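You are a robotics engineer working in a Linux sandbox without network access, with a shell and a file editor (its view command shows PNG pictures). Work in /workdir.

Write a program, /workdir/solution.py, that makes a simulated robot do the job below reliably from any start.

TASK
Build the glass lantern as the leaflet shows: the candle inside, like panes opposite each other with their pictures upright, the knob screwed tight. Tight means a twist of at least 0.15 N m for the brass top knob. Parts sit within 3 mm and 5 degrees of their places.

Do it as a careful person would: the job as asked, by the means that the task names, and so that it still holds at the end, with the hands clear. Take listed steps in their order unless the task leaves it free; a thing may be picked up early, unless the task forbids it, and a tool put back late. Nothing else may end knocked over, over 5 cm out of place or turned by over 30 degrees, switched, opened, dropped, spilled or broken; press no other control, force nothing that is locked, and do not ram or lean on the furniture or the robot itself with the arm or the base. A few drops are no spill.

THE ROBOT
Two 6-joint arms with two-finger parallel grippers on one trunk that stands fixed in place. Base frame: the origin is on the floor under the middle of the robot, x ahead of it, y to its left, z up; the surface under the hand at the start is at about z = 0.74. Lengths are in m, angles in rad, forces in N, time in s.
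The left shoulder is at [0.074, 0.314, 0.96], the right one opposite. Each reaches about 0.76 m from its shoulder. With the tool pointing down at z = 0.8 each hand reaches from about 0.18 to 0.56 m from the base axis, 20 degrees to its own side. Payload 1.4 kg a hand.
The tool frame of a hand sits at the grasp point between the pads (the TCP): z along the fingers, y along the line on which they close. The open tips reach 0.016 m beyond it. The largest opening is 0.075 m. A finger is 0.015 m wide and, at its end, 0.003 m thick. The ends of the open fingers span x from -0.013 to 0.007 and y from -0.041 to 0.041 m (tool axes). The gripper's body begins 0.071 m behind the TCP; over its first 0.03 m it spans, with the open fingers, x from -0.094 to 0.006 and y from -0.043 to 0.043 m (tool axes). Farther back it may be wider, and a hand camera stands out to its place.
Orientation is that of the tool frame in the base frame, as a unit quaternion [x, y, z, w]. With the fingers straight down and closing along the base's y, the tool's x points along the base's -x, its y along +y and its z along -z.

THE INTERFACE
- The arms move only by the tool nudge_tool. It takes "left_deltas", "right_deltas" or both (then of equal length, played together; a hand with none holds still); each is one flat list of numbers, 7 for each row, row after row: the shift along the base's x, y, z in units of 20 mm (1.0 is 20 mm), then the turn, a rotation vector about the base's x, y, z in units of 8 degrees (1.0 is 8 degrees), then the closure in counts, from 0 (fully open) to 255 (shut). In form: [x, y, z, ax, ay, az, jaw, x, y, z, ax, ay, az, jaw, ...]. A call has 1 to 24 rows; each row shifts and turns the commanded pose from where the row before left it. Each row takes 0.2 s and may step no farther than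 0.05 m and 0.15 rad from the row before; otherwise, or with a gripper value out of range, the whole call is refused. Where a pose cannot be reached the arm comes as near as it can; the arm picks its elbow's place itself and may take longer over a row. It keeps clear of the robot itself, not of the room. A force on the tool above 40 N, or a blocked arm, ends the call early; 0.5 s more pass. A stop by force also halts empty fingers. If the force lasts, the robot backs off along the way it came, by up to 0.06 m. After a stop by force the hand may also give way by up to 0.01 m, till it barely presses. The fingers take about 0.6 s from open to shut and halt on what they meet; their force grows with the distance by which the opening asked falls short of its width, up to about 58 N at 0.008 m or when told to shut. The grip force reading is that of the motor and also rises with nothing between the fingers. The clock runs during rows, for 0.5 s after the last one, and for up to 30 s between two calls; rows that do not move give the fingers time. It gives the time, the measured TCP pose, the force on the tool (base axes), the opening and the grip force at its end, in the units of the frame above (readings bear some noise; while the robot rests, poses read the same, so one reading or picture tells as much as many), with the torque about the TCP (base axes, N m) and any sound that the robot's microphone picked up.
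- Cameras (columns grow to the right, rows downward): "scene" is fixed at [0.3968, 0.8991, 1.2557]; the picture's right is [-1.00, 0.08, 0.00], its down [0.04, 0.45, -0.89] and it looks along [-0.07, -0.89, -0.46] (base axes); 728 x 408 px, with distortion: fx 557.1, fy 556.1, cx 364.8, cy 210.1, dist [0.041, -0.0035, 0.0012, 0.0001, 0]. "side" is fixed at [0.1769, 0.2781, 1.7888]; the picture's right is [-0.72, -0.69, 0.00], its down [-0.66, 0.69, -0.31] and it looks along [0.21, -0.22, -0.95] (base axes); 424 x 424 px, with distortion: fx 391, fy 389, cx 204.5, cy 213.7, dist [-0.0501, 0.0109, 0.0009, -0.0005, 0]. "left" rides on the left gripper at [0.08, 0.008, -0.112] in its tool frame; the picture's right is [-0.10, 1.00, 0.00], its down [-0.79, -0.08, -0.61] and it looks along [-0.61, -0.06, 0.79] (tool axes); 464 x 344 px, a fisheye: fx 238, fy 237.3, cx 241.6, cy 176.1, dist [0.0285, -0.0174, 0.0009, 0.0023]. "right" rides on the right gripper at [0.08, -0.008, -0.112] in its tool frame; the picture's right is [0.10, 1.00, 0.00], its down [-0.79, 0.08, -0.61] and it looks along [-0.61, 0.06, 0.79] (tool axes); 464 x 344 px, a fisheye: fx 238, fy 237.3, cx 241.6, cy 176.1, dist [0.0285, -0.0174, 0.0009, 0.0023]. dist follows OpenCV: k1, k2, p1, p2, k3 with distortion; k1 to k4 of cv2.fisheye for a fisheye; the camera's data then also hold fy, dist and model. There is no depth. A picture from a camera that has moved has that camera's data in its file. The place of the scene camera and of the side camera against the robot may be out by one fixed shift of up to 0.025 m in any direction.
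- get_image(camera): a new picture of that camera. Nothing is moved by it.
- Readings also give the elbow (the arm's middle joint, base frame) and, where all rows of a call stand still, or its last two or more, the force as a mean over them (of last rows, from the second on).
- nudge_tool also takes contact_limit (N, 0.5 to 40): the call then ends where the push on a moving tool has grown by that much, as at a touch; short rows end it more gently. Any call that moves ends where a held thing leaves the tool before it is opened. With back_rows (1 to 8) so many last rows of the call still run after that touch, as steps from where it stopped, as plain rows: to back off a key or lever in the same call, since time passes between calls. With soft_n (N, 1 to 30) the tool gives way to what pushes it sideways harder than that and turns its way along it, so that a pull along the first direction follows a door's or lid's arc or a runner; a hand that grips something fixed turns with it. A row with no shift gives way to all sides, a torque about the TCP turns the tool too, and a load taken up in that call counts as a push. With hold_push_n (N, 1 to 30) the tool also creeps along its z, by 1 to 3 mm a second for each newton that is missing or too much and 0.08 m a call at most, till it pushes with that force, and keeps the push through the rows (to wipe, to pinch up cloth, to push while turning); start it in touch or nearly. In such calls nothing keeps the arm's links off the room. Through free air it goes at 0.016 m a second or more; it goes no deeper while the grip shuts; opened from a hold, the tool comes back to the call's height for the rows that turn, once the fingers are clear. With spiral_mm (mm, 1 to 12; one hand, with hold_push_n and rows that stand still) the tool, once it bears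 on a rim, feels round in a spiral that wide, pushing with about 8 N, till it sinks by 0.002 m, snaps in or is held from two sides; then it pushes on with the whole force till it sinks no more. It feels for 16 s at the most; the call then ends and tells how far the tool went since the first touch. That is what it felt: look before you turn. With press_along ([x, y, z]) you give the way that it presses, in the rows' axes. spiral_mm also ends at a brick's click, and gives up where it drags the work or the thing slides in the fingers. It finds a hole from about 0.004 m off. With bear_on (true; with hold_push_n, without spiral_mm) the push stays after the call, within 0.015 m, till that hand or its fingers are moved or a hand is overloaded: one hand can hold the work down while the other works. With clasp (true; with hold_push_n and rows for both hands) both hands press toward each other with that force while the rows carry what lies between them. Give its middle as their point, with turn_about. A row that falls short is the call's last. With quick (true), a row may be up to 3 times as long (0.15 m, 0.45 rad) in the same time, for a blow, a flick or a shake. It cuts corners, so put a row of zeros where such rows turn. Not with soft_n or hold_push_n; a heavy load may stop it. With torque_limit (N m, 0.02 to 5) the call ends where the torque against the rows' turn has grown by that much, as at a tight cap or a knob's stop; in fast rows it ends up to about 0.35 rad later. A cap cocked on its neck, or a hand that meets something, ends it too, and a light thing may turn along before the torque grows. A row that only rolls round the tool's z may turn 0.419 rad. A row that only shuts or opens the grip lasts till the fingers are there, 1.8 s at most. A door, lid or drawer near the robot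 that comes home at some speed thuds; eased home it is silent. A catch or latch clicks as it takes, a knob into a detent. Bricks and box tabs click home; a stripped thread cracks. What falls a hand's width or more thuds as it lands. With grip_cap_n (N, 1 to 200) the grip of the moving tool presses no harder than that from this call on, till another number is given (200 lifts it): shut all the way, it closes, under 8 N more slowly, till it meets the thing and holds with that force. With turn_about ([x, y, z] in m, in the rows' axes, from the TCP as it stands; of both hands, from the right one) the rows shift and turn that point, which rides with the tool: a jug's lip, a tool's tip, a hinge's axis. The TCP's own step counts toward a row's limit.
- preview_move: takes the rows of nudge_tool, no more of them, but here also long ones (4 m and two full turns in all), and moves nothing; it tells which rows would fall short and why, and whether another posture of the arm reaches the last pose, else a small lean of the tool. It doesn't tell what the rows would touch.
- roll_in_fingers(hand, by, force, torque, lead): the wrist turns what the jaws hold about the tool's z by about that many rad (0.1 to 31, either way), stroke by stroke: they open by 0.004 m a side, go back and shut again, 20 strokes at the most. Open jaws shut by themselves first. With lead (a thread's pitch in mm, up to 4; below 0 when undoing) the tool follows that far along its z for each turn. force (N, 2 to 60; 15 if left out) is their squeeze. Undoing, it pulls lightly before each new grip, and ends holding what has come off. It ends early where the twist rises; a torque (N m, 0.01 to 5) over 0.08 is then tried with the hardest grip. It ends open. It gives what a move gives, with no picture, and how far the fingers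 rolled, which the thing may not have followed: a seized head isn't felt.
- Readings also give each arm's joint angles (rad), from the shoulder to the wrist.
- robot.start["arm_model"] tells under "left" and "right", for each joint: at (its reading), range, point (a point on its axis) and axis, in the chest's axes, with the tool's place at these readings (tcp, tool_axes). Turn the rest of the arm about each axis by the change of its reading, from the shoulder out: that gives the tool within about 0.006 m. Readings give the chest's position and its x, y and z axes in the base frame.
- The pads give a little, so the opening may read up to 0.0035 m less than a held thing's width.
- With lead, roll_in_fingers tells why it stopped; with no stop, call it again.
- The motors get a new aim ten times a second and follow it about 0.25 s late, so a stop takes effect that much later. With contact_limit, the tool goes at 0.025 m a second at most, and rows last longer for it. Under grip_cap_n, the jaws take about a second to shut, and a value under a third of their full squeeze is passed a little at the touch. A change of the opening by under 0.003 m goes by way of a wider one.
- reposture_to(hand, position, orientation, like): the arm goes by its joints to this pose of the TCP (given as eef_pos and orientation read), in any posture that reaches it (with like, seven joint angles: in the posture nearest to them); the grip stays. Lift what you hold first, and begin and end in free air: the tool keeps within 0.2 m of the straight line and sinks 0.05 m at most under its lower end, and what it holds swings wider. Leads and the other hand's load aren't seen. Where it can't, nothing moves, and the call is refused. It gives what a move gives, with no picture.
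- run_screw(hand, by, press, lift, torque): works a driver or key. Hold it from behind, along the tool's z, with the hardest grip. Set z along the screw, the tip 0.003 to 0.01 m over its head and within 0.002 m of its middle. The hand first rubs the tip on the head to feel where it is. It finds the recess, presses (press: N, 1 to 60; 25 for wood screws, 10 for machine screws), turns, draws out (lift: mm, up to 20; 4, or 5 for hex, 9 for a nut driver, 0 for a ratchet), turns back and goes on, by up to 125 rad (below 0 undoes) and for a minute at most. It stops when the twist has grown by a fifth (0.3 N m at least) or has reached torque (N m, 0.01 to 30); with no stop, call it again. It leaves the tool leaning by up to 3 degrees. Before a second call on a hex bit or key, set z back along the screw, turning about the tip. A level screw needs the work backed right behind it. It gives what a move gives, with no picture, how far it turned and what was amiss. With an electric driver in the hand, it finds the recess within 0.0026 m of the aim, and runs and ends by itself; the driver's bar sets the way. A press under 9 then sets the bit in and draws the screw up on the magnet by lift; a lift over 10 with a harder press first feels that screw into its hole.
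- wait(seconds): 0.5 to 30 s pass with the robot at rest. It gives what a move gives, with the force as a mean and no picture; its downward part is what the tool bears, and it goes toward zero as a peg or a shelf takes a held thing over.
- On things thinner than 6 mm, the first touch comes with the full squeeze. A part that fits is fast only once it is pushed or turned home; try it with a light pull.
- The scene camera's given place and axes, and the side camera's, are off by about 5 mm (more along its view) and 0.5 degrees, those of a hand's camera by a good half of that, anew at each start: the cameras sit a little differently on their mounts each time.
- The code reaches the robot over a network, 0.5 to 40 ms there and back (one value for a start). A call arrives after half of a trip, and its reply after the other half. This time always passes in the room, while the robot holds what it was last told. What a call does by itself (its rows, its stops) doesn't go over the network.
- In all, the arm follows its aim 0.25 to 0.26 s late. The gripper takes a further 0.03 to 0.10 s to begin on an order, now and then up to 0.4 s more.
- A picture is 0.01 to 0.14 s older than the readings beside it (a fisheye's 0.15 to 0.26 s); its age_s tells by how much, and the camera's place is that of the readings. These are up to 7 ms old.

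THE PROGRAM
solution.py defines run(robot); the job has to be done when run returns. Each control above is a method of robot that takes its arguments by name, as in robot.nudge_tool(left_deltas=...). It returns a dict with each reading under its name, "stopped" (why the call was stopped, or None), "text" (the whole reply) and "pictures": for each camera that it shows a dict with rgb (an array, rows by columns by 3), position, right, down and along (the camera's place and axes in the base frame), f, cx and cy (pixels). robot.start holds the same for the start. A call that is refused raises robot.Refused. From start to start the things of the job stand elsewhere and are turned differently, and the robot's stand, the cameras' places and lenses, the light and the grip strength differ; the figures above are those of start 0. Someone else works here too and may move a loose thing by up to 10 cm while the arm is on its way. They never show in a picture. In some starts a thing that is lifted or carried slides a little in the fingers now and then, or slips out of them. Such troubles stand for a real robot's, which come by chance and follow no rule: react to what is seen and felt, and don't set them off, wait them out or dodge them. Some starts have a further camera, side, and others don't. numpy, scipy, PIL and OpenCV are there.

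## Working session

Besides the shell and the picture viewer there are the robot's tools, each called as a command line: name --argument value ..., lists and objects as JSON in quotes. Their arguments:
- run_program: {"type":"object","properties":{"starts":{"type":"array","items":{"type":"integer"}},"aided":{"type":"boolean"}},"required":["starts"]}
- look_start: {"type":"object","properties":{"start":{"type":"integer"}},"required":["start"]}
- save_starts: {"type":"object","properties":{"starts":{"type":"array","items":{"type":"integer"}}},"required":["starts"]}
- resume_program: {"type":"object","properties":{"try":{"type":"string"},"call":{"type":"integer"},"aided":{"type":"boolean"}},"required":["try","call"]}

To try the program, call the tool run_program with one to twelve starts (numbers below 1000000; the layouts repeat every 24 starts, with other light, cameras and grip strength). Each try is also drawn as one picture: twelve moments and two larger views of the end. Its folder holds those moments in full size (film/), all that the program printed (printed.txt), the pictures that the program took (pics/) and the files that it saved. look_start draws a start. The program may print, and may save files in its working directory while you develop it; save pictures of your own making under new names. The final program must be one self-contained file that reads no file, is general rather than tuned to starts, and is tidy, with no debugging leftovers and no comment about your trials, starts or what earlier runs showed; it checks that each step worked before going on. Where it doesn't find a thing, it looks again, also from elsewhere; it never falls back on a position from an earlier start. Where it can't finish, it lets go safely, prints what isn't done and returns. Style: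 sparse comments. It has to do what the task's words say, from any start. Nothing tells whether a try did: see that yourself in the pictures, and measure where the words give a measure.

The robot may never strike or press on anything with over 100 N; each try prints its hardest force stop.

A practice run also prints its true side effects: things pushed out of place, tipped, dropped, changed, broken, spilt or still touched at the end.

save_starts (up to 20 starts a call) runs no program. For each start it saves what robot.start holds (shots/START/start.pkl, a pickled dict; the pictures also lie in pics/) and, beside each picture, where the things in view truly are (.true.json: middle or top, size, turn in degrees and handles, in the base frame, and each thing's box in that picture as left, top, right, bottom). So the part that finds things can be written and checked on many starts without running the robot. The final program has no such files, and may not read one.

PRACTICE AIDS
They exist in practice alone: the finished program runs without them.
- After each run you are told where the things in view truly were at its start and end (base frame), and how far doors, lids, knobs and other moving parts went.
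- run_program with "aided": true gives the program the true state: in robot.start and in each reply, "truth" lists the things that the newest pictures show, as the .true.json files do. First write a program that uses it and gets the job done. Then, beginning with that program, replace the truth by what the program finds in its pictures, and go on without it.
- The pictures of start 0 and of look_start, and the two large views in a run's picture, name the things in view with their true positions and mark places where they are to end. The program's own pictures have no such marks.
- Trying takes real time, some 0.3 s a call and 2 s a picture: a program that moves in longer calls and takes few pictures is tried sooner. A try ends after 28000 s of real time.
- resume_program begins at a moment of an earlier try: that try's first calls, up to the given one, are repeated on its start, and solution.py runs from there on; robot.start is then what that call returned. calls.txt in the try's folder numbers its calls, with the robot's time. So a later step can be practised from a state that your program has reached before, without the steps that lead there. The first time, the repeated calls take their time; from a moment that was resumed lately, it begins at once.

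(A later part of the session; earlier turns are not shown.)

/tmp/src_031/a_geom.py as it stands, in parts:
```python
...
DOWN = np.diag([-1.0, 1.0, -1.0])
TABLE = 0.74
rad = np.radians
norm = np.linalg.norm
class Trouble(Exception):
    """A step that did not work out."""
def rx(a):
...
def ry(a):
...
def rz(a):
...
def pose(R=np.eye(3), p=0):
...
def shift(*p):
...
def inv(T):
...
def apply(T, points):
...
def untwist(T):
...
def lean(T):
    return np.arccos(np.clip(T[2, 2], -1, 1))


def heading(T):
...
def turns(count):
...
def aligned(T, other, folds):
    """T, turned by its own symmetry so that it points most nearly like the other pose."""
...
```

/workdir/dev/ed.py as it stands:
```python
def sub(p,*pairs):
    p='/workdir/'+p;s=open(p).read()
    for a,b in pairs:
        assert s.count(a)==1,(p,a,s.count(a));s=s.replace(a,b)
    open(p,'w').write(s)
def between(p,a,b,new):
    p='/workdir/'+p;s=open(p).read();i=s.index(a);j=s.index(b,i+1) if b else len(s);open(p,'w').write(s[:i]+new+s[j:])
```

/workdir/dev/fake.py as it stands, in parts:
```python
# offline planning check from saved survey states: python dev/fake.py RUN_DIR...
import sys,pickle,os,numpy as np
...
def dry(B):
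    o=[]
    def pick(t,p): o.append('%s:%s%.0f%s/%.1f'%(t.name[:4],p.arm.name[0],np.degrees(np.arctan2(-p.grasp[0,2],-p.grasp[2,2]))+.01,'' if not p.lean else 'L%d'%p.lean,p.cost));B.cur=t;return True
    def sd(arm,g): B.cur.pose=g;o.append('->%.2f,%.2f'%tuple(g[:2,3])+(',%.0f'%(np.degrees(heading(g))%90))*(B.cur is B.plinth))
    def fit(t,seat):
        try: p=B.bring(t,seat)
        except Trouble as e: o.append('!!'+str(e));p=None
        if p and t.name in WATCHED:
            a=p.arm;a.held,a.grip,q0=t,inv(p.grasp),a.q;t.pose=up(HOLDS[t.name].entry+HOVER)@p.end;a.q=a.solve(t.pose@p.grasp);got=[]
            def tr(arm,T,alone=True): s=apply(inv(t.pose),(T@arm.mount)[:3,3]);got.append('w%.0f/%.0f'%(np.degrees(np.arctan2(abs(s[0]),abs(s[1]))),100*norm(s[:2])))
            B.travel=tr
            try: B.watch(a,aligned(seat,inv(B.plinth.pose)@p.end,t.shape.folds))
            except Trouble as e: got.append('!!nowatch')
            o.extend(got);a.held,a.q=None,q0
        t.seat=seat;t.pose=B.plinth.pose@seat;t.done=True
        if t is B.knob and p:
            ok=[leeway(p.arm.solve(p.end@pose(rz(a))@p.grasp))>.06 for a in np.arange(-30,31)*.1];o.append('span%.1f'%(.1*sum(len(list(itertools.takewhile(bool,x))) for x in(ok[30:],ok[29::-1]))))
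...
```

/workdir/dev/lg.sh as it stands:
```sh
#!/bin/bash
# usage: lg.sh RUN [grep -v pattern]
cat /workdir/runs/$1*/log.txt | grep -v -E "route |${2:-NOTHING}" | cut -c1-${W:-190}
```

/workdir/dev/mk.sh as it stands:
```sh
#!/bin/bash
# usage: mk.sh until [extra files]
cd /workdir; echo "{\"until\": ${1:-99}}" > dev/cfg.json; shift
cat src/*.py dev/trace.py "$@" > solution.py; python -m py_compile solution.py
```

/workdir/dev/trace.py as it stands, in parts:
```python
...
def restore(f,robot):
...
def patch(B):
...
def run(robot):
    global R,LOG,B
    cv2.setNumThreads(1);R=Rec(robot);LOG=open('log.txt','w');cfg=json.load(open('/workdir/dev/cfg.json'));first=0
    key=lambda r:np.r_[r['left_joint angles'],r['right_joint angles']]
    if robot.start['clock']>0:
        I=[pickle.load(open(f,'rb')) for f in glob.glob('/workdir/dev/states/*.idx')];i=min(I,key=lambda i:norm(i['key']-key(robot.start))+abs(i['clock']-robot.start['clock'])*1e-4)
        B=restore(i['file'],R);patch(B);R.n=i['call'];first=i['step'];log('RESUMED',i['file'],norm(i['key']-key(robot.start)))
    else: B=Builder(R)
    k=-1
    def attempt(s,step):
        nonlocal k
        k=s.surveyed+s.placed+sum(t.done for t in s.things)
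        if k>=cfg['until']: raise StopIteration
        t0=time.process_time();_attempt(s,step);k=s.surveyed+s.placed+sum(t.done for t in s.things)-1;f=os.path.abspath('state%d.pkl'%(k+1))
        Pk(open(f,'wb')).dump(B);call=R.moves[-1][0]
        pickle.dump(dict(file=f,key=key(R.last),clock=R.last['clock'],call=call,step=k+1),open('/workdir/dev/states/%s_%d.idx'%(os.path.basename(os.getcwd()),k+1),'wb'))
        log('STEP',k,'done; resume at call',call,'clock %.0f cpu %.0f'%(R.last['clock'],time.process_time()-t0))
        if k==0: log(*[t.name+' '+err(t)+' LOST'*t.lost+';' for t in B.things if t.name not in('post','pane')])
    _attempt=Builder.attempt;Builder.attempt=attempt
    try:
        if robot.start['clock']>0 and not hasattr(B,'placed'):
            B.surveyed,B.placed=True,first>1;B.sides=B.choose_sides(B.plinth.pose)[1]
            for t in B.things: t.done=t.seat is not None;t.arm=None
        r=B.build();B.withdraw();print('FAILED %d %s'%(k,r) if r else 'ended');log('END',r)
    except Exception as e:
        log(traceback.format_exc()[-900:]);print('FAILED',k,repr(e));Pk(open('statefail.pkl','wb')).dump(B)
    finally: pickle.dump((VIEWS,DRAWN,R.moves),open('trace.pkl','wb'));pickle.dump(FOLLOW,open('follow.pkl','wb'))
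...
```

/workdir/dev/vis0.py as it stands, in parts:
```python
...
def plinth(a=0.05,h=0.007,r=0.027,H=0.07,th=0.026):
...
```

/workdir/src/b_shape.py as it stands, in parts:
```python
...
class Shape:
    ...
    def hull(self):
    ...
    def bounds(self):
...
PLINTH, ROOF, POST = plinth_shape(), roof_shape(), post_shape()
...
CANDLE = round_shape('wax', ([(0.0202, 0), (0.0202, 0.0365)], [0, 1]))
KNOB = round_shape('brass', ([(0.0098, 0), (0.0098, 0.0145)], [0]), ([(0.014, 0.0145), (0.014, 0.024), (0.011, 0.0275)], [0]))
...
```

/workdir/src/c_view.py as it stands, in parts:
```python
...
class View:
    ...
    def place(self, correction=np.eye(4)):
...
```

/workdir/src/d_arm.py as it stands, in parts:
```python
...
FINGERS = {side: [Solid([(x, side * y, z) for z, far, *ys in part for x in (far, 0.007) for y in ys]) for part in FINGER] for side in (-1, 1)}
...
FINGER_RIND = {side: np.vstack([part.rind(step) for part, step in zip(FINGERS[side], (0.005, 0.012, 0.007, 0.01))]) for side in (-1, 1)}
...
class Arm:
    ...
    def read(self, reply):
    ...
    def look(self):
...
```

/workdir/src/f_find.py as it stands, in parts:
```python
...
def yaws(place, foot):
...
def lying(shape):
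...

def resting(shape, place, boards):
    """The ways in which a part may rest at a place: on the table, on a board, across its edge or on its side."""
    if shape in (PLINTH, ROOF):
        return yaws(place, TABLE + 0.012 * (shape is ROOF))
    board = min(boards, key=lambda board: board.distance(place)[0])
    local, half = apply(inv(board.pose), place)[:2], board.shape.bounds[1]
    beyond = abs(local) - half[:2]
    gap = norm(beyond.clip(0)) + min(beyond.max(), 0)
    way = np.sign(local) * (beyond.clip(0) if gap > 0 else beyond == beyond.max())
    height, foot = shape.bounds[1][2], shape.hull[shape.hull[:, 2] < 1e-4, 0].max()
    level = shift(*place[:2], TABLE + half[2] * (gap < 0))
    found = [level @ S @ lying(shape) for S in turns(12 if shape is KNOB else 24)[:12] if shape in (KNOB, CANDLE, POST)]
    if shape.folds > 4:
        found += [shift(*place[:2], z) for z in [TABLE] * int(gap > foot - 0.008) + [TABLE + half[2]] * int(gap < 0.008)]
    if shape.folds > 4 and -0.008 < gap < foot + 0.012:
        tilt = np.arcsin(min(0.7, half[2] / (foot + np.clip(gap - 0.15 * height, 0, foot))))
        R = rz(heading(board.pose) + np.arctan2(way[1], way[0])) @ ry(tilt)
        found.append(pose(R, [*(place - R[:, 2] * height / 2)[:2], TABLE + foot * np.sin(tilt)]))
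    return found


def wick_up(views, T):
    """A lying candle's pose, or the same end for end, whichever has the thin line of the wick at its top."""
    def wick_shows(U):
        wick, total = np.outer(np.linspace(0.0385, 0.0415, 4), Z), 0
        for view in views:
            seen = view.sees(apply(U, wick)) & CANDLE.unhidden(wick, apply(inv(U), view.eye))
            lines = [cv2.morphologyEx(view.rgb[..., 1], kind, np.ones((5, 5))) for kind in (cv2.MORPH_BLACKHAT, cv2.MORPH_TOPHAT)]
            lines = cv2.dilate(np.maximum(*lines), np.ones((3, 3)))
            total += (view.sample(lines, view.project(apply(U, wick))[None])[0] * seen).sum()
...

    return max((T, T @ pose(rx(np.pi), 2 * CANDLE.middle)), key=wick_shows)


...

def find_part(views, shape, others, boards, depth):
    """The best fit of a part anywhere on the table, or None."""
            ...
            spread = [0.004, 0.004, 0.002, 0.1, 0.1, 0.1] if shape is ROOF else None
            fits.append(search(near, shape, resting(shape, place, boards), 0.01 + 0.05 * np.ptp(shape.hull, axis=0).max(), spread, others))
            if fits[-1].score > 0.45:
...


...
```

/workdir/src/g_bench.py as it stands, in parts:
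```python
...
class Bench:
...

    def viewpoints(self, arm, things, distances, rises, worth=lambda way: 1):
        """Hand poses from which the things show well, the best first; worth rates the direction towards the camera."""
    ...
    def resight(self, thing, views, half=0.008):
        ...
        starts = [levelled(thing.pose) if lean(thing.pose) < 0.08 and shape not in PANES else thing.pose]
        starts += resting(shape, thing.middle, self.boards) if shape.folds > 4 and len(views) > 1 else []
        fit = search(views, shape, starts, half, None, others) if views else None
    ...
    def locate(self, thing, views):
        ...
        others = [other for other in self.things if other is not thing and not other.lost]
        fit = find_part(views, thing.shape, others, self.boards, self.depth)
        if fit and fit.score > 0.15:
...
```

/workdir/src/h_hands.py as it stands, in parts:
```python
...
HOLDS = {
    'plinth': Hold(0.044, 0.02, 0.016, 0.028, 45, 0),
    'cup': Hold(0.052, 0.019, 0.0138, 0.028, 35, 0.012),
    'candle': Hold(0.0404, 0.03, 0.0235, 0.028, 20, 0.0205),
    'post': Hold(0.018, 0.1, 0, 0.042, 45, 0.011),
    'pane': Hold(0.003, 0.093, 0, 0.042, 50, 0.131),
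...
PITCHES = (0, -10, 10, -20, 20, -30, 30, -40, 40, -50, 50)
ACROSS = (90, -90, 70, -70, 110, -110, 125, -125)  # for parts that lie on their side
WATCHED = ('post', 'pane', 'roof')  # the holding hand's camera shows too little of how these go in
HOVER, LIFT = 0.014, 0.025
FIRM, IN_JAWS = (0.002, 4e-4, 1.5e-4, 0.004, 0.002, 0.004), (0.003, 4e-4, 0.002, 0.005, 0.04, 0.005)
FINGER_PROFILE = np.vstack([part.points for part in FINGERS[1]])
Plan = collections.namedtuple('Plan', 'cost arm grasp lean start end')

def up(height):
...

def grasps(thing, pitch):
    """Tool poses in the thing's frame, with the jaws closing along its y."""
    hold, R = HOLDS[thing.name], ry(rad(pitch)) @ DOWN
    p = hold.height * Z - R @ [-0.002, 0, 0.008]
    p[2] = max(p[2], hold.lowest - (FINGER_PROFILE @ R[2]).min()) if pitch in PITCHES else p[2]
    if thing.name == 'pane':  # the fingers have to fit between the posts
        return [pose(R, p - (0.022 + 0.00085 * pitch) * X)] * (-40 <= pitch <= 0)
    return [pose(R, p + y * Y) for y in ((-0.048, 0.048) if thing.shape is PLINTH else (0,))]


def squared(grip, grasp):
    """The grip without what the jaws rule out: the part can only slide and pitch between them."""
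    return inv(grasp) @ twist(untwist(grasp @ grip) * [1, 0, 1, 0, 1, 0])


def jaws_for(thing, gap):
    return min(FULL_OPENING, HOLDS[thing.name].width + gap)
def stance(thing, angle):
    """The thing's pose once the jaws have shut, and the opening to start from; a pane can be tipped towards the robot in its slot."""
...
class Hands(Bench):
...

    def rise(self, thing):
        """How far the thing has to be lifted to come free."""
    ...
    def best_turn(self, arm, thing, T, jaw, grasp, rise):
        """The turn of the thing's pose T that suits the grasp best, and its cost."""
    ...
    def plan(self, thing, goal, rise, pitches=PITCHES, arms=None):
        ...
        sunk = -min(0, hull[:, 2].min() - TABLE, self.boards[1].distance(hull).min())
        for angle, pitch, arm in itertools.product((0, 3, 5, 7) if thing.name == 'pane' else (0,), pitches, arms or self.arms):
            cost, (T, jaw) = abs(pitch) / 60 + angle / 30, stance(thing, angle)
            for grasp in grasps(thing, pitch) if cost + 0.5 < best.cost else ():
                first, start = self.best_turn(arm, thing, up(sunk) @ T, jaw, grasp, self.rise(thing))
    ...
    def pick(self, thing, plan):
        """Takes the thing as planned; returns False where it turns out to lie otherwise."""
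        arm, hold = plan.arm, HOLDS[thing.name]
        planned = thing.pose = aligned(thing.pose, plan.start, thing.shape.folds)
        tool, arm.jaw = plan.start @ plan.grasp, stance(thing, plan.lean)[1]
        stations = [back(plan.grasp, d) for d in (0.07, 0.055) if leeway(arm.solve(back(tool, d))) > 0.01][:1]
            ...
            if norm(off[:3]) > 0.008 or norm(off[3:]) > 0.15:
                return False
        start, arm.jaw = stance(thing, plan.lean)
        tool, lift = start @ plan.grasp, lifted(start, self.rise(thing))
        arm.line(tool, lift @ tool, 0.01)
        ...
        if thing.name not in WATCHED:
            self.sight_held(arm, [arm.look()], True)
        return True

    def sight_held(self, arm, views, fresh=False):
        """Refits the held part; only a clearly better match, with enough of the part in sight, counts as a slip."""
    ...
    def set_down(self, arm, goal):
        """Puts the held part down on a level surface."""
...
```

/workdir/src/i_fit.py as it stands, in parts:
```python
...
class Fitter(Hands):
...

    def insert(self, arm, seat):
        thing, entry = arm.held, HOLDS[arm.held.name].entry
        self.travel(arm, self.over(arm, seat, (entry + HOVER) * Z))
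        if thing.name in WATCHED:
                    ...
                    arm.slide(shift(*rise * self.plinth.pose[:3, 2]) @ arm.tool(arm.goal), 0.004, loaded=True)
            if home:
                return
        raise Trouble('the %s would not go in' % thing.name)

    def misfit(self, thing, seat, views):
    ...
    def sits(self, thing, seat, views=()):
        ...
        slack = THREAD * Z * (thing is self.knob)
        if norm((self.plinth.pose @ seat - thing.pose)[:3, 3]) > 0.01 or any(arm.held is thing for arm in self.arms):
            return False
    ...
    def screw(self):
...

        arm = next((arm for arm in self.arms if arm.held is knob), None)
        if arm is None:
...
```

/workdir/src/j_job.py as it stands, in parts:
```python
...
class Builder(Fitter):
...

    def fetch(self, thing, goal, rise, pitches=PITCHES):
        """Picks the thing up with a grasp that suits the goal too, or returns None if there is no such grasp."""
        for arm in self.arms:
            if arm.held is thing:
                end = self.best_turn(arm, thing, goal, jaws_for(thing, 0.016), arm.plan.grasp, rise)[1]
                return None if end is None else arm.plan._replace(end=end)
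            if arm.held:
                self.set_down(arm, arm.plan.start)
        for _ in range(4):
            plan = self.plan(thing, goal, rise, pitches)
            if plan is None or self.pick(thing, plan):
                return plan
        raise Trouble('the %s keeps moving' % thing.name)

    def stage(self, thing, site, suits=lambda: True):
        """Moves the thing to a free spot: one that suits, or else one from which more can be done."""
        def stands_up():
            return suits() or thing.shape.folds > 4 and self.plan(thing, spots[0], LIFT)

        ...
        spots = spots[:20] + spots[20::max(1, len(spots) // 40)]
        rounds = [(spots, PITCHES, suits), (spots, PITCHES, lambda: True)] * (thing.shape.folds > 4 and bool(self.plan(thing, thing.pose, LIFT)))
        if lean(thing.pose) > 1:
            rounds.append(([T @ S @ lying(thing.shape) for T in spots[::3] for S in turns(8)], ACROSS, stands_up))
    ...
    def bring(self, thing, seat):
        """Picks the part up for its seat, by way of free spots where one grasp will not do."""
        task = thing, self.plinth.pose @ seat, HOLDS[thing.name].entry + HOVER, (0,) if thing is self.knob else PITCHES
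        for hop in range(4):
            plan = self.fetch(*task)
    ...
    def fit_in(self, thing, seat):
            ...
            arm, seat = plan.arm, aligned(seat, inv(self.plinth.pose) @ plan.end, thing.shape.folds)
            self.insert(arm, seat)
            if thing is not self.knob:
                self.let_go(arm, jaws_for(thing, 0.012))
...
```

```bash
cd /workdir; cat > /tmp/e.py <<'EOF'
exec(open('/workdir/dev/ed.py').read())
between('src/h_hands.py','def grasps(','def squared(','''def grasps(thing, pitch):
    """Tool poses in the thing's frame, with the jaws closing along its y; a lying part may be taken with the very tips."""
    hold, R, found = HOLDS[thing.name], ry(rad(pitch)) @ DOWN, []
    for pad in (0.008, 0.012) if lean(thing.pose) > 1 else (0.008,):
        p = hold.height * Z - R @ [-0.002, 0, pad]
        fingers = apply(pose(R, p), FINGER_RIND[1])
        lift = max(0, hold.lowest - fingers[abs(fingers[:, 0]) < thing.shape.bounds[1][0] + 0.008, 2].min()) * (pitch in PITCHES)
        if thing.name == 'pane':  # the fingers have to fit between the posts
            found += [pose(R, p - (0.022 + 0.00085 * pitch) * X)] * (-40 <= pitch <= 0)
        elif lift < 0.01:
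            found += [pose(R, p + [0, y, lift]) for y in ((-0.048, 0.048) if thing.shape is PLINTH else (0,))]
    return found


''')
sub('src/h_hands.py',
("FINGER_PROFILE = np.vstack([part.points for part in FINGERS[1]])\n",""),
("0.0235, 0.028, 20, 0.0205","0.0235, 0.028, 40, 0.0205"),
("0.0138, 0.028, 35, 0.012","0.0138, 0.028, 45, 0.012"),
("""def jaws_for(""","""def rolled(T):
    \"\"\"A round part's pose, turned about its axis so that its y is level.\"\"\"
    return T @ pose(rz(np.arctan2(T[2, 1], T[2, 0])))


def jaws_for("""),
("""        for angle, pitch, arm in itertools.product((0, 3, 5, 7) if thing.name == 'pane' else (0,), pitches, arms or self.arms):
            cost, (T, jaw) = abs(pitch) / 60 + angle / 30, stance(thing, angle)
""","""        angles = (0, 3, 5, 7) if thing.name == 'pane' else (0,)
        ends = [np.eye(4)] + [end_for_end(POST)] * (thing.shape is POST and lean(thing.pose) > 1)
        for angle, pitch, arm, flip in itertools.product(angles, pitches, arms or self.arms, ends):
            cost, (T, jaw) = abs(pitch) / 60 + angle / 30, stance(thing, angle)
            T = rolled(T) if thing.shape.folds > 4 and lean(T) > 0.1 else T @ flip
"""),
("""        planned = thing.pose = aligned(thing.pose, plan.start, thing.shape.folds)
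""","""        flip = end_for_end(thing.shape) if thing.pose[:3, 2] @ plan.start[:3, 2] < 0 else np.eye(4)
        planned = thing.pose = aligned(thing.pose @ flip, plan.start, thing.shape.folds)
"""),
("ACROSS = (90, -90, 70, -70, 110, -110, 125, -125)","ACROSS = (90, -90, 70, -70, 110, -110, 60, -60, 125, -125)"))
between('src/f_find.py','def resting(','def wick_up(','''def end_for_end(shape):
    return pose(rx(np.pi), 2 * shape.middle)


def resting(shape, place, slabs):
    """The ways in which a part may rest at a place: on the table, on a slab, across its edge or on its side."""
    if shape in (PLINTH, ROOF):
        return yaws(place, TABLE + 0.012 * (shape is ROOF))
    height, foot = shape.bounds[1][2], shape.hull[shape.hull[:, 2] < 1e-4, 0].max()
    levels, found = {TABLE: 1}, []  # with the room that each leaves around the place
    for slab in sorted(slabs, key=lambda slab: slab.pose[2, 3]):
        local, half = apply(inv(slab.pose), place)[:2], slab.shape.solids[0].points.max(0)
        beyond, top, floor = abs(local) - half[:2], slab.pose[2, 3] + half[2], max(levels, key=levels.get)
        gap = norm(beyond.clip(0)) + min(beyond.max(), 0)
        if shape.folds > 4 and -0.008 < gap < foot + 0.012:
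            way = np.sign(local) * (beyond.clip(0) if gap > 0 else beyond == beyond.max())
            tilt = np.arcsin(np.clip((top - floor) / (foot + np.clip(gap - 0.15 * height, 0, foot)), 0, 0.7))
            R = rz(heading(slab.pose) + np.arctan2(way[1], way[0])) @ ry(tilt)
            found.append(pose(R, [*(place - R[:, 2] * height / 2)[:2], floor + foot * np.sin(tilt)]))
        levels = {**{z: min(room, gap) for z, room in levels.items()}, top: foot - gap}
    for z, room in levels.items():
        level = shift(*place[:2], z)
        found += [level] * int(shape.folds > 4 and room > foot - 0.012)
        if shape in (KNOB, CANDLE, POST) and room > min(0, max(levels.values()) - 1e-6):
            found += [level @ S @ lying(shape) for S in turns(12 if shape is KNOB else 24)[:12]]
    return found


''')
sub('src/f_find.py',("return max((T, T @ pose(rx(np.pi), 2 * CANDLE.middle)), key=wick_shows)","return max((T, T @ end_for_end(CANDLE)), key=wick_shows)"),
("def find_part(views, shape, others, boards, depth):","def find_part(views, shape, others, slabs, depth):"),
("resting(shape, place, boards), 0.01","resting(shape, place, slabs), 0.01"))
sub('src/g_bench.py',("resting(shape, thing.middle, self.boards)","resting(shape, thing.middle, self.slabs())"),
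("find_part(views, thing.shape, others, self.boards, self.depth)","find_part(views, thing.shape, others, self.slabs(), self.depth)"),
("""    def viewpoints(""","""    def slabs(self):
        \"\"\"The flat things on which a part may lie.\"\"\"
        return self.boards + [thing for thing in (self.plinth, self.roof) if thing.seat is None]

    def viewpoints("""))
between('src/j_job.py','    def fetch(','    def stage(','''    def fetch(self, thing, goal, rise, pitches=PITCHES):
        """Picks the thing up with a grasp that suits the goal too, or returns None if there is no such grasp."""
        for arm in self.arms:
            if arm.held not in (None, thing):
                self.set_down(arm, arm.plan.start)
        for _ in range(5):
            if arm := self.holder(thing):
                askew = thing.shape.folds > 4 and norm(untwist(arm.grip @ arm.plan.grasp) * [1, 1, 1, 0.05, 0.05, 0.05]) > 0.007
                grasp = up(0.003) @ inv(arm.grip) if askew else arm.plan.grasp
                end = self.best_turn(arm, thing, goal, jaws_for(thing, 0.016), grasp, rise)[1]
                return None if end is None else arm.plan._replace(end=end)
            plan = self.plan(thing, goal, rise, pitches)
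            if plan is None:
                return None
            self.pick(thing, plan)
        raise Trouble('the %s keeps moving' % thing.name)

''')
sub('src/j_job.py',
("""        rounds = [(spots, PITCHES, suits), (spots, PITCHES, lambda: True)] * (thing.shape.folds > 4 and bool(self.plan(thing, thing.pose, LIFT)))
""","""        upright = thing.shape.folds > 4 and bool(self.holder(thing) or self.plan(thing, thing.pose, LIFT))
        rounds = [(spots, PITCHES, suits), (spots, PITCHES, lambda: True)] * upright
"""),
("""        task = thing, self.plinth.pose @ seat, HOLDS[thing.name].entry + HOVER, (0,) if thing is self.knob else PITCHES
""","""        pitches = (0,) if thing is self.knob else PITCHES + (60, -60, 70, -70) * (thing.shape is POST)
        task = thing, self.plinth.pose @ seat, HOLDS[thing.name].entry + HOVER, pitches
"""),
("for hop in range(4):","for _ in range(4):"),
("""            self.insert(arm, seat)
""","""            if not self.insert(arm, seat):
                if thing.shape.folds > 4:
                    self.stage(thing, self.plinth.pose)
                raise Trouble('the %s would not go in' % thing.name)
"""))
sub('src/i_fit.py',("""            if home:
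                return
        raise Trouble('the %s would not go in' % thing.name)
""","""            if home:
                return True
        return False
"""),
("""    def insert(self, arm, seat):
""","""    def insert(self, arm, seat):
        \"\"\"Takes the held part to its seat; tells whether it went home.\"\"\"
"""),
(" or any(arm.held is thing for arm in self.arms):"," or self.holder(thing):"),
("arm = next((arm for arm in self.arms if arm.held is knob), None)","arm = self.holder(knob)"))
sub('src/h_hands.py',("""    def rise(self, thing):""","""    def holder(self, thing):
        return next((arm for arm in self.arms if arm.held is thing), None)

    def rise(self, thing):"""),
("""        \"\"\"Takes the thing as planned; returns False where it turns out to lie otherwise.\"\"\"""","""        \"\"\"Takes the thing as planned, unless it turns out to lie otherwise.\"\"\""""),
("""> 0.15:
                return False
""","""> 0.15:
                return
"""),("""            self.sight_held(arm, [arm.look()], True)
        return True
""","""            self.sight_held(arm, [arm.look()], True)
"""))
sub('dev/fake.py',("B.cur=t;return True","B.cur=t;a=p.arm;a.held,a.plan,a.grip=t,p,inv(p.grasp)"),("def sd(arm,g): B.cur.pose=g;","def sd(arm,g): arm.held=None;B.cur.pose=g;"),
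("        t.seat=seat;t.pose","        if p: p.arm.held=None\n        t.seat=seat;t.pose"))
EOF
python /tmp/e.py && dev/mk.sh 99 && export OMP_NUM_THREADS=1 && (timeout 560 python dev/fake.py 24 25 26 27 28 29 /workdir/runs/032_start53 > /tmp/f1.txt 2>&1 & timeout 560 python dev/fake.py /workdir/runs/032_start55 /workdir/runs/032_start54 /workdir/runs/032_start51 32 33 34 35 > /tmp/f2.txt 2>&1; wait; cat /tmp/f1.txt /tmp/f2.txt | sed 's/post:[^ ]* w[^ ]* //g')
```

```text
Traceback (most recent call last):
  File "/workdir/dev/fake.py", line 51, in <module>
    B=surveyed(d);t0=time.time();o=dry(B);print(d[-2:],*o,'%.0fs'%(time.time()-t0))
                                   ~~~^^^
  File "/workdir/dev/fake.py", line 46, in dry
    try: step()
         ~~~~^^
  File "/workdir/dev/fake.py", line 29, in fit
    try: p=B.bring(t,seat)
           ~~~~~~~^^^^^^^^
  File "<string>", line 1841, in bring
  File "<string>", line 1786, in fetch
  File "<string>", line 1352, in plan
TypeError: can't multiply sequence by non-int of type 'numpy.bool'
Traceback (most recent call last):
  File "/workdir/dev/fake.py", line 51, in <module>
    B=surveyed(d);t0=time.time();o=dry(B);print(d[-2:],*o,'%.0fs'%(time.time()-t0))
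                                   ~~~^^^
  File "/workdir/dev/fake.py", line 46, in dry
    try: step()
         ~~~~^^
  File "/workdir/dev/fake.py", line 29, in fit
    try: p=B.bring(t,seat)
           ~~~~~~~^^^^^^^^
  File "<string>", line 1841, in bring
  File "<string>", line 1786, in fetch
  File "<string>", line 1352, in plan
TypeError: can't multiply sequence by non-int of type 'numpy.bool'
```

```bash
cd /workdir; sed -i 's/    return np.arccos(np.clip(T\[2, 2\], -1, 1))/    return float(np.arccos(np.clip(T[2, 2], -1, 1)))/' src/a_geom.py; dev/mk.sh 99 && export OMP_NUM_THREADS=1 && (timeout 560 python dev/fake.py 24 25 26 27 28 29 /workdir/runs/032_start53 > /tmp/f1.txt 2>&1 & timeout 560 python dev/fake.py /workdir/runs/032_start55 /workdir/runs/032_start54 /workdir/runs/032_start51 32 33 34 35 > /tmp/f2.txt 2>&1; wait; cat /tmp/f1.txt /tmp/f2.txt | sed 's/post:[^ ]* w[^ ]* //g; s/pane:[^ ]* w[^ ]* //g')
```

```text
24 cup:l0/0.5 ->0.29,-0.07 plin:l0/0.6 ->0.36,0.11,30 cup:l0/0.5 cand:r-90/2.5 ->0.27,-0.06 cand:l50/2.1 roof:r-20/0.9 w27/28 cowl:r-30/1.0 knob:l0/0.8 span3.4 12s
25 plin:l0/0.5 ->0.36,0.06,0 cup:r0/0.6 cand:r0/0.7 roof:r-20/0.9 w75/28 cowl:r20/1.0 knob:r0/0.5 ->0.33,-0.09 knob:l0/0.9 span1.4 6s
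26 plin:l0/0.5 ->0.36,0.11,0 cup:l0/0.5 cand:r0/0.6 roof:r-20/0.9 w69/28 cowl:r-20/0.9 knob:r0/0.6 ->0.32,-0.05 knob:l0/0.7 span3.4 9s
27 plin:l0/0.5 ->0.33,0.09,15 cup:r0/0.5 cand:r0/0.7 roof:r-10/0.8 w17/28 cowl:l-10/0.7 knob:r60/1.5 ->0.37,-0.20 knob:r40/1.3 ->0.28,-0.07 knob:l0/0.7 span3.5 47s
28 cup:l0/0.5 ->0.34,-0.01 plin:l0/0.5 ->0.30,0.13,30 cup:l0/0.5 cand:l0/0.6 roof:l-20/1.0 w68/28 cowl:r-20/0.9 knob:r0/0.6 ->0.22,-0.01 knob:l0/0.8 span3.6 12s
29 plin:l0/0.5 ->0.39,0.06,15 cup:l-40/1.3 cand:l40/1.3 roof:r-20/0.9 w21/28 cowl:r-20/0.9 knob:r0/0.5 ->0.33,-0.09 knob:l0/0.8 span1.6 10s
53 plin:l0/0.5 ->0.39,0.09,30 cup:l-40/1.2 cand:l40/1.3 roof:r-20/0.9 w27/28 cowl:r-30/1.0 knob:r0/0.6 ->0.33,-0.07 knob:l0/0.7 span3.2 10s
55 plin:r0/0.6 ->0.34,-0.03,0 cup:r0/0.5 cand:r0/0.5 roof:r0/0.6 w68/28 cowl:r0/0.6 knob:r10/0.8 ->0.28,-0.17 knob:r0/0.7 span3.3 11s
54 cup:l0/0.5 ->0.33,-0.07 plin:l0/0.6 ->0.37,0.09,15 cup:l0/0.5 cand:r0/0.6 roof:r-20/0.9 w13/28 cowl:r-20/1.2 knob:r-30/1.0 ->0.32,-0.07 knob:l0/0.8 span1.6 9s
51 plin:l0/0.5 ->0.33,0.07,15 cup:r0/0.5 cand:r0/0.6 roof:r-10/0.7 w19/28 cowl:l0/0.7 knob:r60/1.9 ->0.44,-0.24 knob:r-50/2.2 ->0.28,-0.09 knob:l0/0.7 span3.3 56s
32 plin:l0/0.5 ->0.36,0.11,30 cup:l0/0.5 cand:l0/0.5 roof:l-10/0.9 w60/28 cowl:r-20/1.0 knob:l0/0.7 span4.2 12s
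33 plin:l0/0.5 ->0.37,0.09,30 cup:l0/0.5 cand:l50/1.5 roof:r-20/0.9 w28/28 cowl:r-30/1.0 knob:r0/0.7 ->0.23,0.01 knob:l0/0.7 span3.3 13s
34 plin:l0/0.5 ->0.34,0.12,30 cup:r0/0.6 cand:l0/0.5 roof:r-20/1.0 w27/31 cowl:r-20/0.9 knob:r-20/0.9 ->0.28,-0.03 knob:l0/0.6 span4.0 11s
35 plin:l0/0.5 ->0.36,0.11,30 cup:r0/0.6 cand:r0/0.7 roof:r-20/0.9 w27/28 cowl:r-30/1.0 knob:r10/0.9 ->0.27,-0.01 knob:l0/0.7 span3.4 11s
```

resume_program --try "032_start51" --call 542 --aided true

```text
start 51: the program ran to its end; ended at 1273 s after 210 calls; force stops 0; side effects: none; picture: runs/033_start51/film.png
truly, at the start (base frame, m): lantern plinth middle [0.365, 0.042, 0.753], turned -20.0 degrees; grooved post middle [0.352, 0.24, 0.818], turned -90.0 degrees; grooved post middle [0.416, 0.24, 0.818], turned -90.0 degrees; grooved post middle [0.48, 0.24, 0.818], turned -90.0 degrees; grooved post middle [0.544, 0.24, 0.818], turned -90.0 degrees; sand dollar pane middle [0.419, 0.36, 0.805], turned -90.0 degrees; starfish pane middle [0.355, 0.36, 0.805], turned -90.0 degrees; starfish pane middle [0.483, 0.36, 0.805], turned -90.0 degrees; sand dollar pane middle [0.547, 0.36, 0.805], turned -90.0 degrees; brass candle cup middle [0.364, -0.354, 0.764], turned 54.0 degrees; stub candle middle [0.54, -0.083, 0.758], turned -46.0 degrees; lantern roof middle [0.565, -0.201, 0.781], turned 95.0 degrees; copper cowl middle [0.356, -0.098, 0.748], turned -69.0 degrees; brass top knob middle [0.646, -0.287, 0.754], turned 133.0 degrees; roof board middle [0.448, -0.28, 0.746], turned -90.0 degrees; pane board middle [0.448, 0.32, 0.749], turned -90.0 degrees
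truly, at the end (base frame, m): lantern plinth middle [0.326, 0.074, 0.753], turned -75.0 degrees; grooved post middle [0.265, 0.11, 0.826], turned -165.0 degrees; grooved post middle [0.291, 0.013, 0.826], turned -166.0 degrees; grooved post middle [0.387, 0.038, 0.826], turned -75.0 degrees; grooved post middle [0.362, 0.135, 0.826], turned -75.0 degrees; sand dollar pane middle [0.314, 0.122, 0.825], turned -166.0 degrees; starfish pane middle [0.375, 0.087, 0.825], turned 104.0 degrees; starfish pane middle [0.278, 0.062, 0.825], turned 104.0 degrees; sand dollar pane middle [0.338, 0.025, 0.825], turned -166.0 degrees; brass candle cup middle [0.326, 0.074, 0.766], turned 129.0 degrees; stub candle middle [0.327, 0.073, 0.776], turned 88.0 degrees; lantern roof middle [0.326, 0.074, 0.915], turned 105.0 degrees; copper cowl middle [0.326, 0.075, 0.926], turned -39.0 degrees; brass top knob middle [0.326, 0.074, 0.948], turned 22.0 degrees; pane board middle [0.448, 0.32, 0.749], turned -90.0 degrees; roof board middle [0.449, -0.28, 0.746], turned -90.0 degrees
ended
```

resume_program --try "031_start52" --call 461 --aided true

```text
start 52: the program ran to its end; ended at 1191 s after 262 calls; force stops 0; side effects: none; picture: runs/034_start52/film.png
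truly, at the start (base frame, m): lantern plinth middle [0.438, 0.148, 0.753], turned 141.0 degrees; grooved post middle [0.3, 0.36, 0.818], turned -88.0 degrees; grooved post middle [0.364, 0.362, 0.818], turned -88.0 degrees; grooved post middle [0.428, 0.365, 0.818], turned -88.0 degrees; grooved post middle [0.492, 0.367, 0.818], turned -88.0 degrees; sand dollar pane middle [0.363, 0.483, 0.805], turned -88.0 degrees; starfish pane middle [0.299, 0.48, 0.805], turned -88.0 degrees; starfish pane middle [0.427, 0.485, 0.805], turned -88.0 degrees; sand dollar pane middle [0.491, 0.487, 0.805], turned -88.0 degrees; brass candle cup middle [0.266, 0.127, 0.752], turned -178.0 degrees; stub candle middle [0.318, -0.088, 0.77], turned -151.0 degrees; lantern roof middle [0.478, -0.055, 0.781], turned -144.0 degrees; copper cowl middle [0.407, -0.269, 0.76], turned 87.0 degrees; brass top knob middle [0.376, -0.201, 0.766], turned -43.0 degrees; pane board middle [0.393, 0.443, 0.749], turned -88.0 degrees; roof board middle [0.398, -0.18, 0.746], turned -90.0 degrees
truly, at the end (base frame, m): lantern plinth middle [0.31, 0.134, 0.753], turned -180.0 degrees; grooved post middle [0.259, 0.184, 0.826], turned -90.0 degrees; grooved post middle [0.26, 0.077, 0.827], turned -180.0 degrees; grooved post middle [0.36, 0.077, 0.827], turned -180.0 degrees; grooved post middle [0.359, 0.184, 0.826], turned -90.0 degrees; sand dollar pane middle [0.31, 0.077, 0.825], turned -180.0 degrees; starfish pane middle [0.359, 0.134, 0.825], turned 90.0 degrees; starfish pane middle [0.259, 0.134, 0.825], turned 91.0 degrees; sand dollar pane middle [0.308, 0.184, 0.825], turned -180.0 degrees; brass candle cup middle [0.309, 0.134, 0.766], turned -163.0 degrees; lantern roof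 middle [0.478, -0.055, 0.781], turned -144.0 degrees; copper cowl middle [0.43, -0.273, 0.76], turned 48.0 degrees; brass top knob middle [0.381, -0.13, 0.766], turned -43.0 degrees; pane board middle [0.393, 0.443, 0.749], turned -88.0 degrees; roof board middle [0.398, -0.18, 0.746], turned -90.0 degrees
Trying again: the cowl is not where it was.
Trying again: the cowl was missed.
Trying again: the plinth is not where it was.
Trying again: the plinth cannot be found.
Trying again: the plinth cannot be found.
Trying again: the plinth cannot be found.
FAILED 13 the cowl and all steps after it, as the plinth cannot be found
```

```bash
cd /workdir; dev/lg.sh 033 | head -40;  dev/lg.sh 034 | head -70
```

```text
542 RESUMED /workdir/runs/032_start51/state14.pkl 0.0
542  pick knob right cost 1.67 pitch 60 lean 0
545   resight knob True m0.83 f0.95 n51 err[3.1 -0.2 0.3] t89/94 0.1s
547   resight knob True m0.90 f0.91 n46 err[3.1 -3.0 1.7] t91/94 0.1s
547  pick knob right cost 1.59 pitch 60 lean 0
549   resight knob True m0.88 f0.91 n46 err[2.5 -2.3 1.6] t92/94 0.0s
551   resight knob True m0.91 f0.94 n44 err[1.8 -1.4 1.8] t91/94 0.1s
560   held knob m87 n26 g[4.1 0.0 29.1][-0.0 60.7 -0.0] op26.3 err[2.3 -1.2 3.5] t90/94
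564   held knob m89 n26 g[4.1 0.0 29.1][-0.0 60.7 -0.0] op26.3 err[1.1 1.0 0.7] t90/93
569   resight knob True m0.92 f0.94 n46 err[1.4 0.7 -0.9] t91/94 0.1s
569   set down at [406.8 -199.7 766.0]
569  pick knob right cost 1.32 pitch 40 lean 0
571   resight knob True m0.91 f0.95 n37 err[0.9 1.9 -1.6] t91/94 0.1s
573   resight knob True m0.96 f0.95 n37 err[1.9 -0.2 -1.5] t92/94 0.1s
579   held knob m90 n21 g[2.3 -0.0 27.2][0.0 40.3 0.0] op26.6 err[1.9 -0.7 -1.3] t92/94
582   held knob m94 n21 g[2.3 -0.0 27.2][0.0 40.3 0.0] op26.6 err[0.8 1.4 -3.0] t1/3
587   resight knob True m0.93 f0.89 n37 err[2.8 0.8 -0.3] t0/0 0.1s
587   set down at [277.1 -90.0 740.0]
587  pick knob left cost 0.71 pitch -0 lean 0
591   resight knob True m0.93 f0.92 n43 err[-1.0 1.0 -0.4] t0/0 0.1s
593   resight knob True m0.85 f0.90 n44 err[-1.7 0.4 -0.6] t0/0 0.1s
600   held knob m89 n28 g[-2.5 -0.2 26.7][0.1 2.5 0.0] op26.4 err[-0.7 1.0 -1.8] t3/0
600  insert knob
604   work 97 70 - - - - 65 off[-0.5 -0.8 19.7][-0.4 -0.8 0.2] rel[2.3 -1.8 0.5] t2 m74 n28 g[-2.5 -0.2 26.7][0.1 2.5 0.0]
608   work 98 71 - - - - 64 off[2.0 1.0 9.5][0.2 -0.2 -0.2] rel[2.6 -1.0 0.3] t2 m70 n28 g[-2.5 -0.2 26.7][0.1 2.5 0.0]
610   work 97 70 - - - - 72 off[-0.2 -0.0 8.3][-0.0 0.1 -0.2] rel[2.2 -0.5 0.0] t3 m64 n28 g[-2.5 -0.2 26.7][0.1 2.5 0.0]
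611     slide [-0.9 0.2 4.3][1.0 0.5 0.2] aim z -5.0 F [-0.9 -0.4  5.5]
613     slide [-0.7 -0.9 5.6][-0.4 0.2 0.2] aim z 6.3 F [-0.9  0.7 -0.8]
614     slide [-1.2 0.2 8.4][-0.2 0.2 0.1] aim z 7.8 F [-1.2  0.9 -0.3]
615   caught False
616     slide [-1.1 -0.3 11.6][-0.2 0.2 0.1] aim z 12.0 F [ 0.5 -0.8  0.3]
617   work 98 69 - - - - 62 off[-1.8 -0.4 11.4][-0.2 0.2 0.3] rel[2.2 -0.8 0.1] t3 m67 n28 g[-2.5 -0.2 26.7][0.1 2.5 0.0]
620   work 98 71 - - - - 62 off[-0.5 -0.5 10.4][0.0 -0.1 0.1] rel[1.8 -1.3 0.2] t3 m68 n28 g[-2.5 -0.2 26.7][0.1 2.5 0.0]
621     slide [-0.7 0.4 4.3][0.9 0.8 -0.0] aim z -5.0 F [-0.8 -0.6  4.9]
623     slide [-0.1 -0.3 9.4][0.6 0.6 -0.2] aim z 6.3 F [-0.3  0.3 -1.1]
624   caught False
625     slide [-0.0 -0.3 12.6][0.3 0.5 -0.2] aim z 12.0 F [ 0.2  0.8 -0.4]
626   work 97 70 - - - - 65 off[-0.5 -0.0 12.0][0.3 0.6 -0.1] rel[1.7 -1.0 -0.2] t3 m73 n28 g[-2.5 -0.2 26.7][0.1 2.5 0.0]
630   work 98 71 - - - - 70 off[-0.0 -0.3 9.8][0.2 -0.1 -0.3] rel[2.4 -1.2 -0.4] t2 m73 n28 g[-2.5 -0.2 26.7][0.1 2.5 0.0]
632   work 97 71 - - - - 70 off[-0.9 0.3 8.1][-0.3 -0.2 -0.1] rel[2.5 -1.1 -0.1] t2 m69 n28 g[-2.5 -0.2 26.7][0.1 2.5 0.0]
521 RESUMED /workdir/runs/015_start32/state13.pkl 1.5578597497849411
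521  pick cowl right cost 0.87 pitch -20 lean 0
525   resight cowl False m0.10 f0.10 n53 err[79.6 -16.8 0.5] t1/0 0.1s
525 TROUBLE Trying again: the cowl is not where it was.
528   !! nudge_tool None | right hand out of reach, approached as far as the arm can: row 9 (row 9: joint 4 at its end (1 is at the shoulder); short by 0.005 m and 0.07 rad) right joints all
532   resight cowl False m0.09 f0.01 n259 err[79.6 -16.8 0.5] t1/0 0.1s
532   locate cowl True 3 err[-4.4 8.8 2.1] t0/0 0.1s
537   resight cowl True m0.44 f0.88 n168 err[2.7 1.9 2.3] t0/0 0.1s
537  pick cowl right cost 0.88 pitch -20 lean 0
539   resight cowl True m0.49 f0.85 n88 err[-5.4 2.5 2.1] t0/0 0.0s
539  pick cowl right cost 0.87 pitch -20 lean 0
541   resight cowl True m0.48 f0.84 n88 err[-6.0 2.0 2.0] t0/0 0.1s
543   resight cowl True m0.42 f0.77 n88 err[-5.4 -1.5 1.9] t0/0 0.1s
550 TROUBLE Trying again: the cowl was missed.
556   resight cowl True m0.45 f0.89 n260 err[-3.9 3.2 1.6] t0/0 0.1s
560   resight cowl True m0.41 f0.89 n167 err[2.0 1.5 2.1] t0/0 0.1s
560  pick cowl right cost 0.87 pitch -20 lean 0
562   resight cowl True m0.47 f0.83 n88 err[-5.4 1.7 1.9] t0/0 0.0s
564   resight cowl True m0.41 f0.77 n88 err[-4.8 -1.1 1.8] t0/0 0.0s
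572   held cowl m60 n80 g[-11.3 -1.5 26.7][-0.2 -25.6 0.0] op53.4 err[2.1 0.1 -6.6] t6/0
572  insert cowl
575   work 28 9 - 14 - - err[14.4 -12.2 -1.1] t0/0
575 TROUBLE Trying again: the plinth is not where it was.
578   !! nudge_tool None | left hand out of reach, approached as far as the arm can: row 17 (row 17: the arm would meet the robot's body; short by 0.02 m and 0.122 rad) left joints allow a t
585   resight plinth False m0.16 f0.10 n454 err[14.4 -12.2 -1.1] t0/0 0.1s
585   locate plinth True 3 err[104.4 -128.2 -0.2] t1/0 0.7s
590   resight plinth False m0.09 f0.18 n604 err[104.4 -128.2 -0.2] t1/0 0.1s
605   resight plinth False m0.26 f0.51 n644 err[104.4 -128.2 -0.2] t1/0 0.1s
605   locate plinth False 10 err[104.4 -128.2 -0.2] t1/0 1.5s
619   resight plinth False m0.23 f0.57 n750 err[104.4 -128.2 -0.2] t1/0 0.1s
619   locate plinth True 17 err[156.3 -133.8 -0.2] t2/0 1.7s
624   resight plinth False m0.21 f0.56 n584 err[156.3 -133.8 -0.2] t2/0 0.1s
624 TROUBLE Trying again: the plinth cannot be found.
631   resight plinth False m0.22 f0.74 n1002 err[156.3 -133.8 -0.2] t2/0 0.1s
631   locate plinth True 3 err[168.0 -161.1 -0.0] t1/0 0.4s
636   resight plinth False m0.23 f0.65 n597 err[168.0 -161.1 -0.0] t1/0 0.1s
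653   resight plinth False m0.26 f0.69 n991 err[168.0 -161.1 -0.0] t1/0 0.1s
653   locate plinth True 11 err[159.5 -151.4 -0.5] t1/0 0.6s
657   resight plinth False m0.27 f0.78 n592 err[159.5 -151.4 -0.5] t1/0 0.1s
673   resight plinth False m0.22 f0.75 n1002 err[159.5 -151.4 -0.5] t1/0 0.1s
673   locate plinth False 19 err[159.5 -151.4 -0.5] t1/0 1.2s
673 TROUBLE Trying again: the plinth cannot be found.
680   resight plinth False m0.27 f0.66 n968 err[159.5 -151.4 -0.5] t1/0 0.1s
680   locate plinth True 3 err[167.9 -162.1 -0.2] t1/0 0.4s
685   resight plinth False m0.28 f0.77 n547 err[167.9 -162.1 -0.2] t1/0 0.1s
700   resight plinth False m0.28 f0.65 n949 err[167.9 -162.1 -0.2] t1/0 0.1s
700   locate plinth True 10 err[168.7 -162.0 -0.2] t3/0 0.8s
704   resight plinth False m0.24 f0.71 n598 err[168.7 -162.0 -0.2] t3/0 0.1s
719   resight plinth False m0.28 f0.65 n951 err[168.7 -162.0 -0.2] t3/0 0.1s
719   locate plinth False 17 err[168.7 -162.0 -0.2] t3/0 1.1s
719 TROUBLE Trying again: the plinth cannot be found.
726   resight plinth False m0.29 f0.68 n924 err[168.7 -162.0 -0.2] t3/0 0.1s
726   locate plinth True 3 err[170.0 -161.7 -0.0] t1/0 0.4s
731   resight plinth False m0.22 f0.69 n561 err[170.0 -161.7 -0.0] t1/0 0.1s
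746   resight plinth False m0.30 f0.67 n901 err[170.0 -161.7 -0.0] t1/0 0.1s
746   locate plinth True 10 err[158.9 -144.7 0.0] t1/0 0.8s
751   resight plinth False m0.25 f0.79 n603 err[158.9 -144.7 0.0] t1/0 0.1s
767   resight plinth False m0.29 f0.67 n903 err[158.9 -144.7 0.0] t1/0 0.1s
767   locate plinth True 18 err[158.9 -144.7 0.1] t1/0 1.2s
771   resight plinth False m0.25 f0.76 n610 err[158.9 -144.7 0.1] t1/0 0.1s
776   held cowl m53 n80 g[-11.3 -1.5 26.7][-0.2 -25.6 0.0] op53.4 err[2.6 1.4 -7.8] t0/5
782   resight cowl True m0.41 f0.78 n88 err[-7.5 0.9 2.0] t0/0 0.0s
782   set down at [432.0 -272.5 754.1]
783 END the cowl and all steps after it, as the plinth cannot be found
```

```bash
cd /workdir; python - <<'EOF'
exec(open('/workdir/dev/ed.py').read())
sub('dev/trace.py',("        B=restore(i['file'],R);patch(B);","        assert norm(i['key']-key(robot.start))<.02\n        B=restore(i['file'],R);patch(B);"))
EOF
dev/mk.sh 13; dev/lg.sh 033 | sed -n '41,200p' | grep -v misfit | head -70; grep STEP runs/031_start52/log.txt; ls dev/states | grep 031_start52
```

```text
633     slide [-1.2 0.8 4.4][0.8 0.5 0.2] aim z -5.0 F [ 0.2 -1.5  5.2]
635     slide [-0.8 -0.7 8.1][0.4 0.4 0.0] aim z 6.4 F [ 0.   1.1 -0.8]
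636   caught False
637     slide [-1.0 0.4 14.4][0.6 0.4 -0.0] aim z 12.0 F [-1.3  1.8 -0.9]
638   work 98 70 - - - - 64 off[-2.3 0.2 14.4][0.7 0.5 0.3] rel[2.4 -0.8 0.2] t3 m69 n28 g[-2.5 -0.2 26.7][0.1 2.5 0.0]
640   work 97 72 - - - - 65 off[0.7 -0.1 8.0][-0.5 -0.3 0.2] rel[2.6 -1.2 -0.2] t2 m70 n28 g[-2.5 -0.2 26.7][0.1 2.5 0.0]
641     slide [0.4 -0.9 0.9][0.5 0.4 0.1] aim z -5.0 F [0.5 0.  1.3]
643     slide [0.7 -1.1 1.1][0.0 0.2 0.1] aim z 2.9 F [ 0.   1.9 -2.3]
644     slide [0.6 -0.8 2.6][0.1 0.3 0.1] aim z 4.5 F [-0.8 -0.7 -3.9]
645     slide [1.3 -0.5 3.9][0.1 0.3 0.0] aim z 6.0 F [ 0.7  0.8 -1.9]
647     slide [0.4 -0.9 0.3][0.4 0.4 0.1] aim z -5.0 F [ 2.3 -0.7  3. ]
647   caught True
647  inserted [0.4 -0.9 0.3][0.4 0.4 0.1] F [ 2.3 -0.7  3. ]
648     turn True 3 T 0.03
652   work - 73 - - - - 75 err[-0.4 -0.7 0.6] t0/0
656     turn True 52 T 0.06
661   work - 72 - - - - 76 err[0.3 -0.4 0.7] t0/0
665     turn True 52 T 0.07
669   work - 74 - - - - 76 err[-0.2 -0.9 0.5] t0/0
674     turn True 52 T 0.04
678   work - 74 - - - - 80 err[-0.6 -0.8 0.7] t0/0
682     turn True 52 T 0.04
687   work - 73 - - - - 76 err[-0.4 -0.8 1.0] t0/0
691     turn True 52 T 0.00
696   work - 73 - - - - 79 err[-0.3 -1.3 0.8] t0/0
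700     turn True 52 T 0.04
704   work - 74 - - - - 75 err[-0.6 -1.3 0.8] t0/0
708     turn True 52 T 0.02
712   work - 74 - - - - 79 err[-0.3 -1.3 1.4] t0/0
716     turn True 52 T 0.02
721   work - 73 - - - - 78 err[-1.0 -1.5 0.8] t0/0
725     turn True 52 T 0.11
730   work - 74 - - - - 81 err[-1.5 -1.6 0.6] t0/0
732   !! nudge_tool stopped in row 12 (left hand): the torque grew by the amount asked; the commanded pose is now the measured one | left joints allow a turn about the tool's z of: [3.316, -
732     turn False 52 T 0.01
737   work - 74 - - - - 75 err[0.2 -0.7 0.8] t0/0
740     turn True 2 T 0.06
741     turn True 2 T 0.11
742     turn True 2 T 0.12
743     turn True 2 T 0.17
744     turn True 2 T 0.20
745     turn True 2 T 0.25
746     turn True 2 T 0.24
747     turn True 2 T 0.30
748     turn True 2 T 0.27
750 STEP 14 done; resume at call 750 clock 1267 cpu 56
752 END None
53 STEP 0 done; resume at call 52 clock 102 cpu 11
105 STEP 1 done; resume at call 104 clock 184 cpu 7
130 STEP 2 done; resume at call 129 clock 219 cpu 1
166 STEP 3 done; resume at call 165 clock 262 cpu 1
196 STEP 4 done; resume at call 194 clock 298 cpu 2
243 STEP 5 done; resume at call 241 clock 351 cpu 3
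281 STEP 6 done; resume at call 279 clock 401 cpu 3
313 STEP 7 done; resume at call 311 clock 446 cpu 2
355 STEP 8 done; resume at call 353 clock 517 cpu 4
392 STEP 9 done; resume at call 390 clock 578 cpu 3
427 STEP 10 done; resume at call 425 clock 638 cpu 4
463 STEP 11 done; resume at call 461 clock 698 cpu 5
623 STEP 11 done; resume at call 622 clock 907 cpu 1
031_start52_1.idx
031_start52_10.idx
031_start52_11.idx
031_start52_12.idx
031_start52_2.idx
031_start52_3.idx
031_start52_4.idx
031_start52_5.idx
031_start52_6.idx
031_start52_7.idx
031_start52_8.idx
031_start52_9.idx
```

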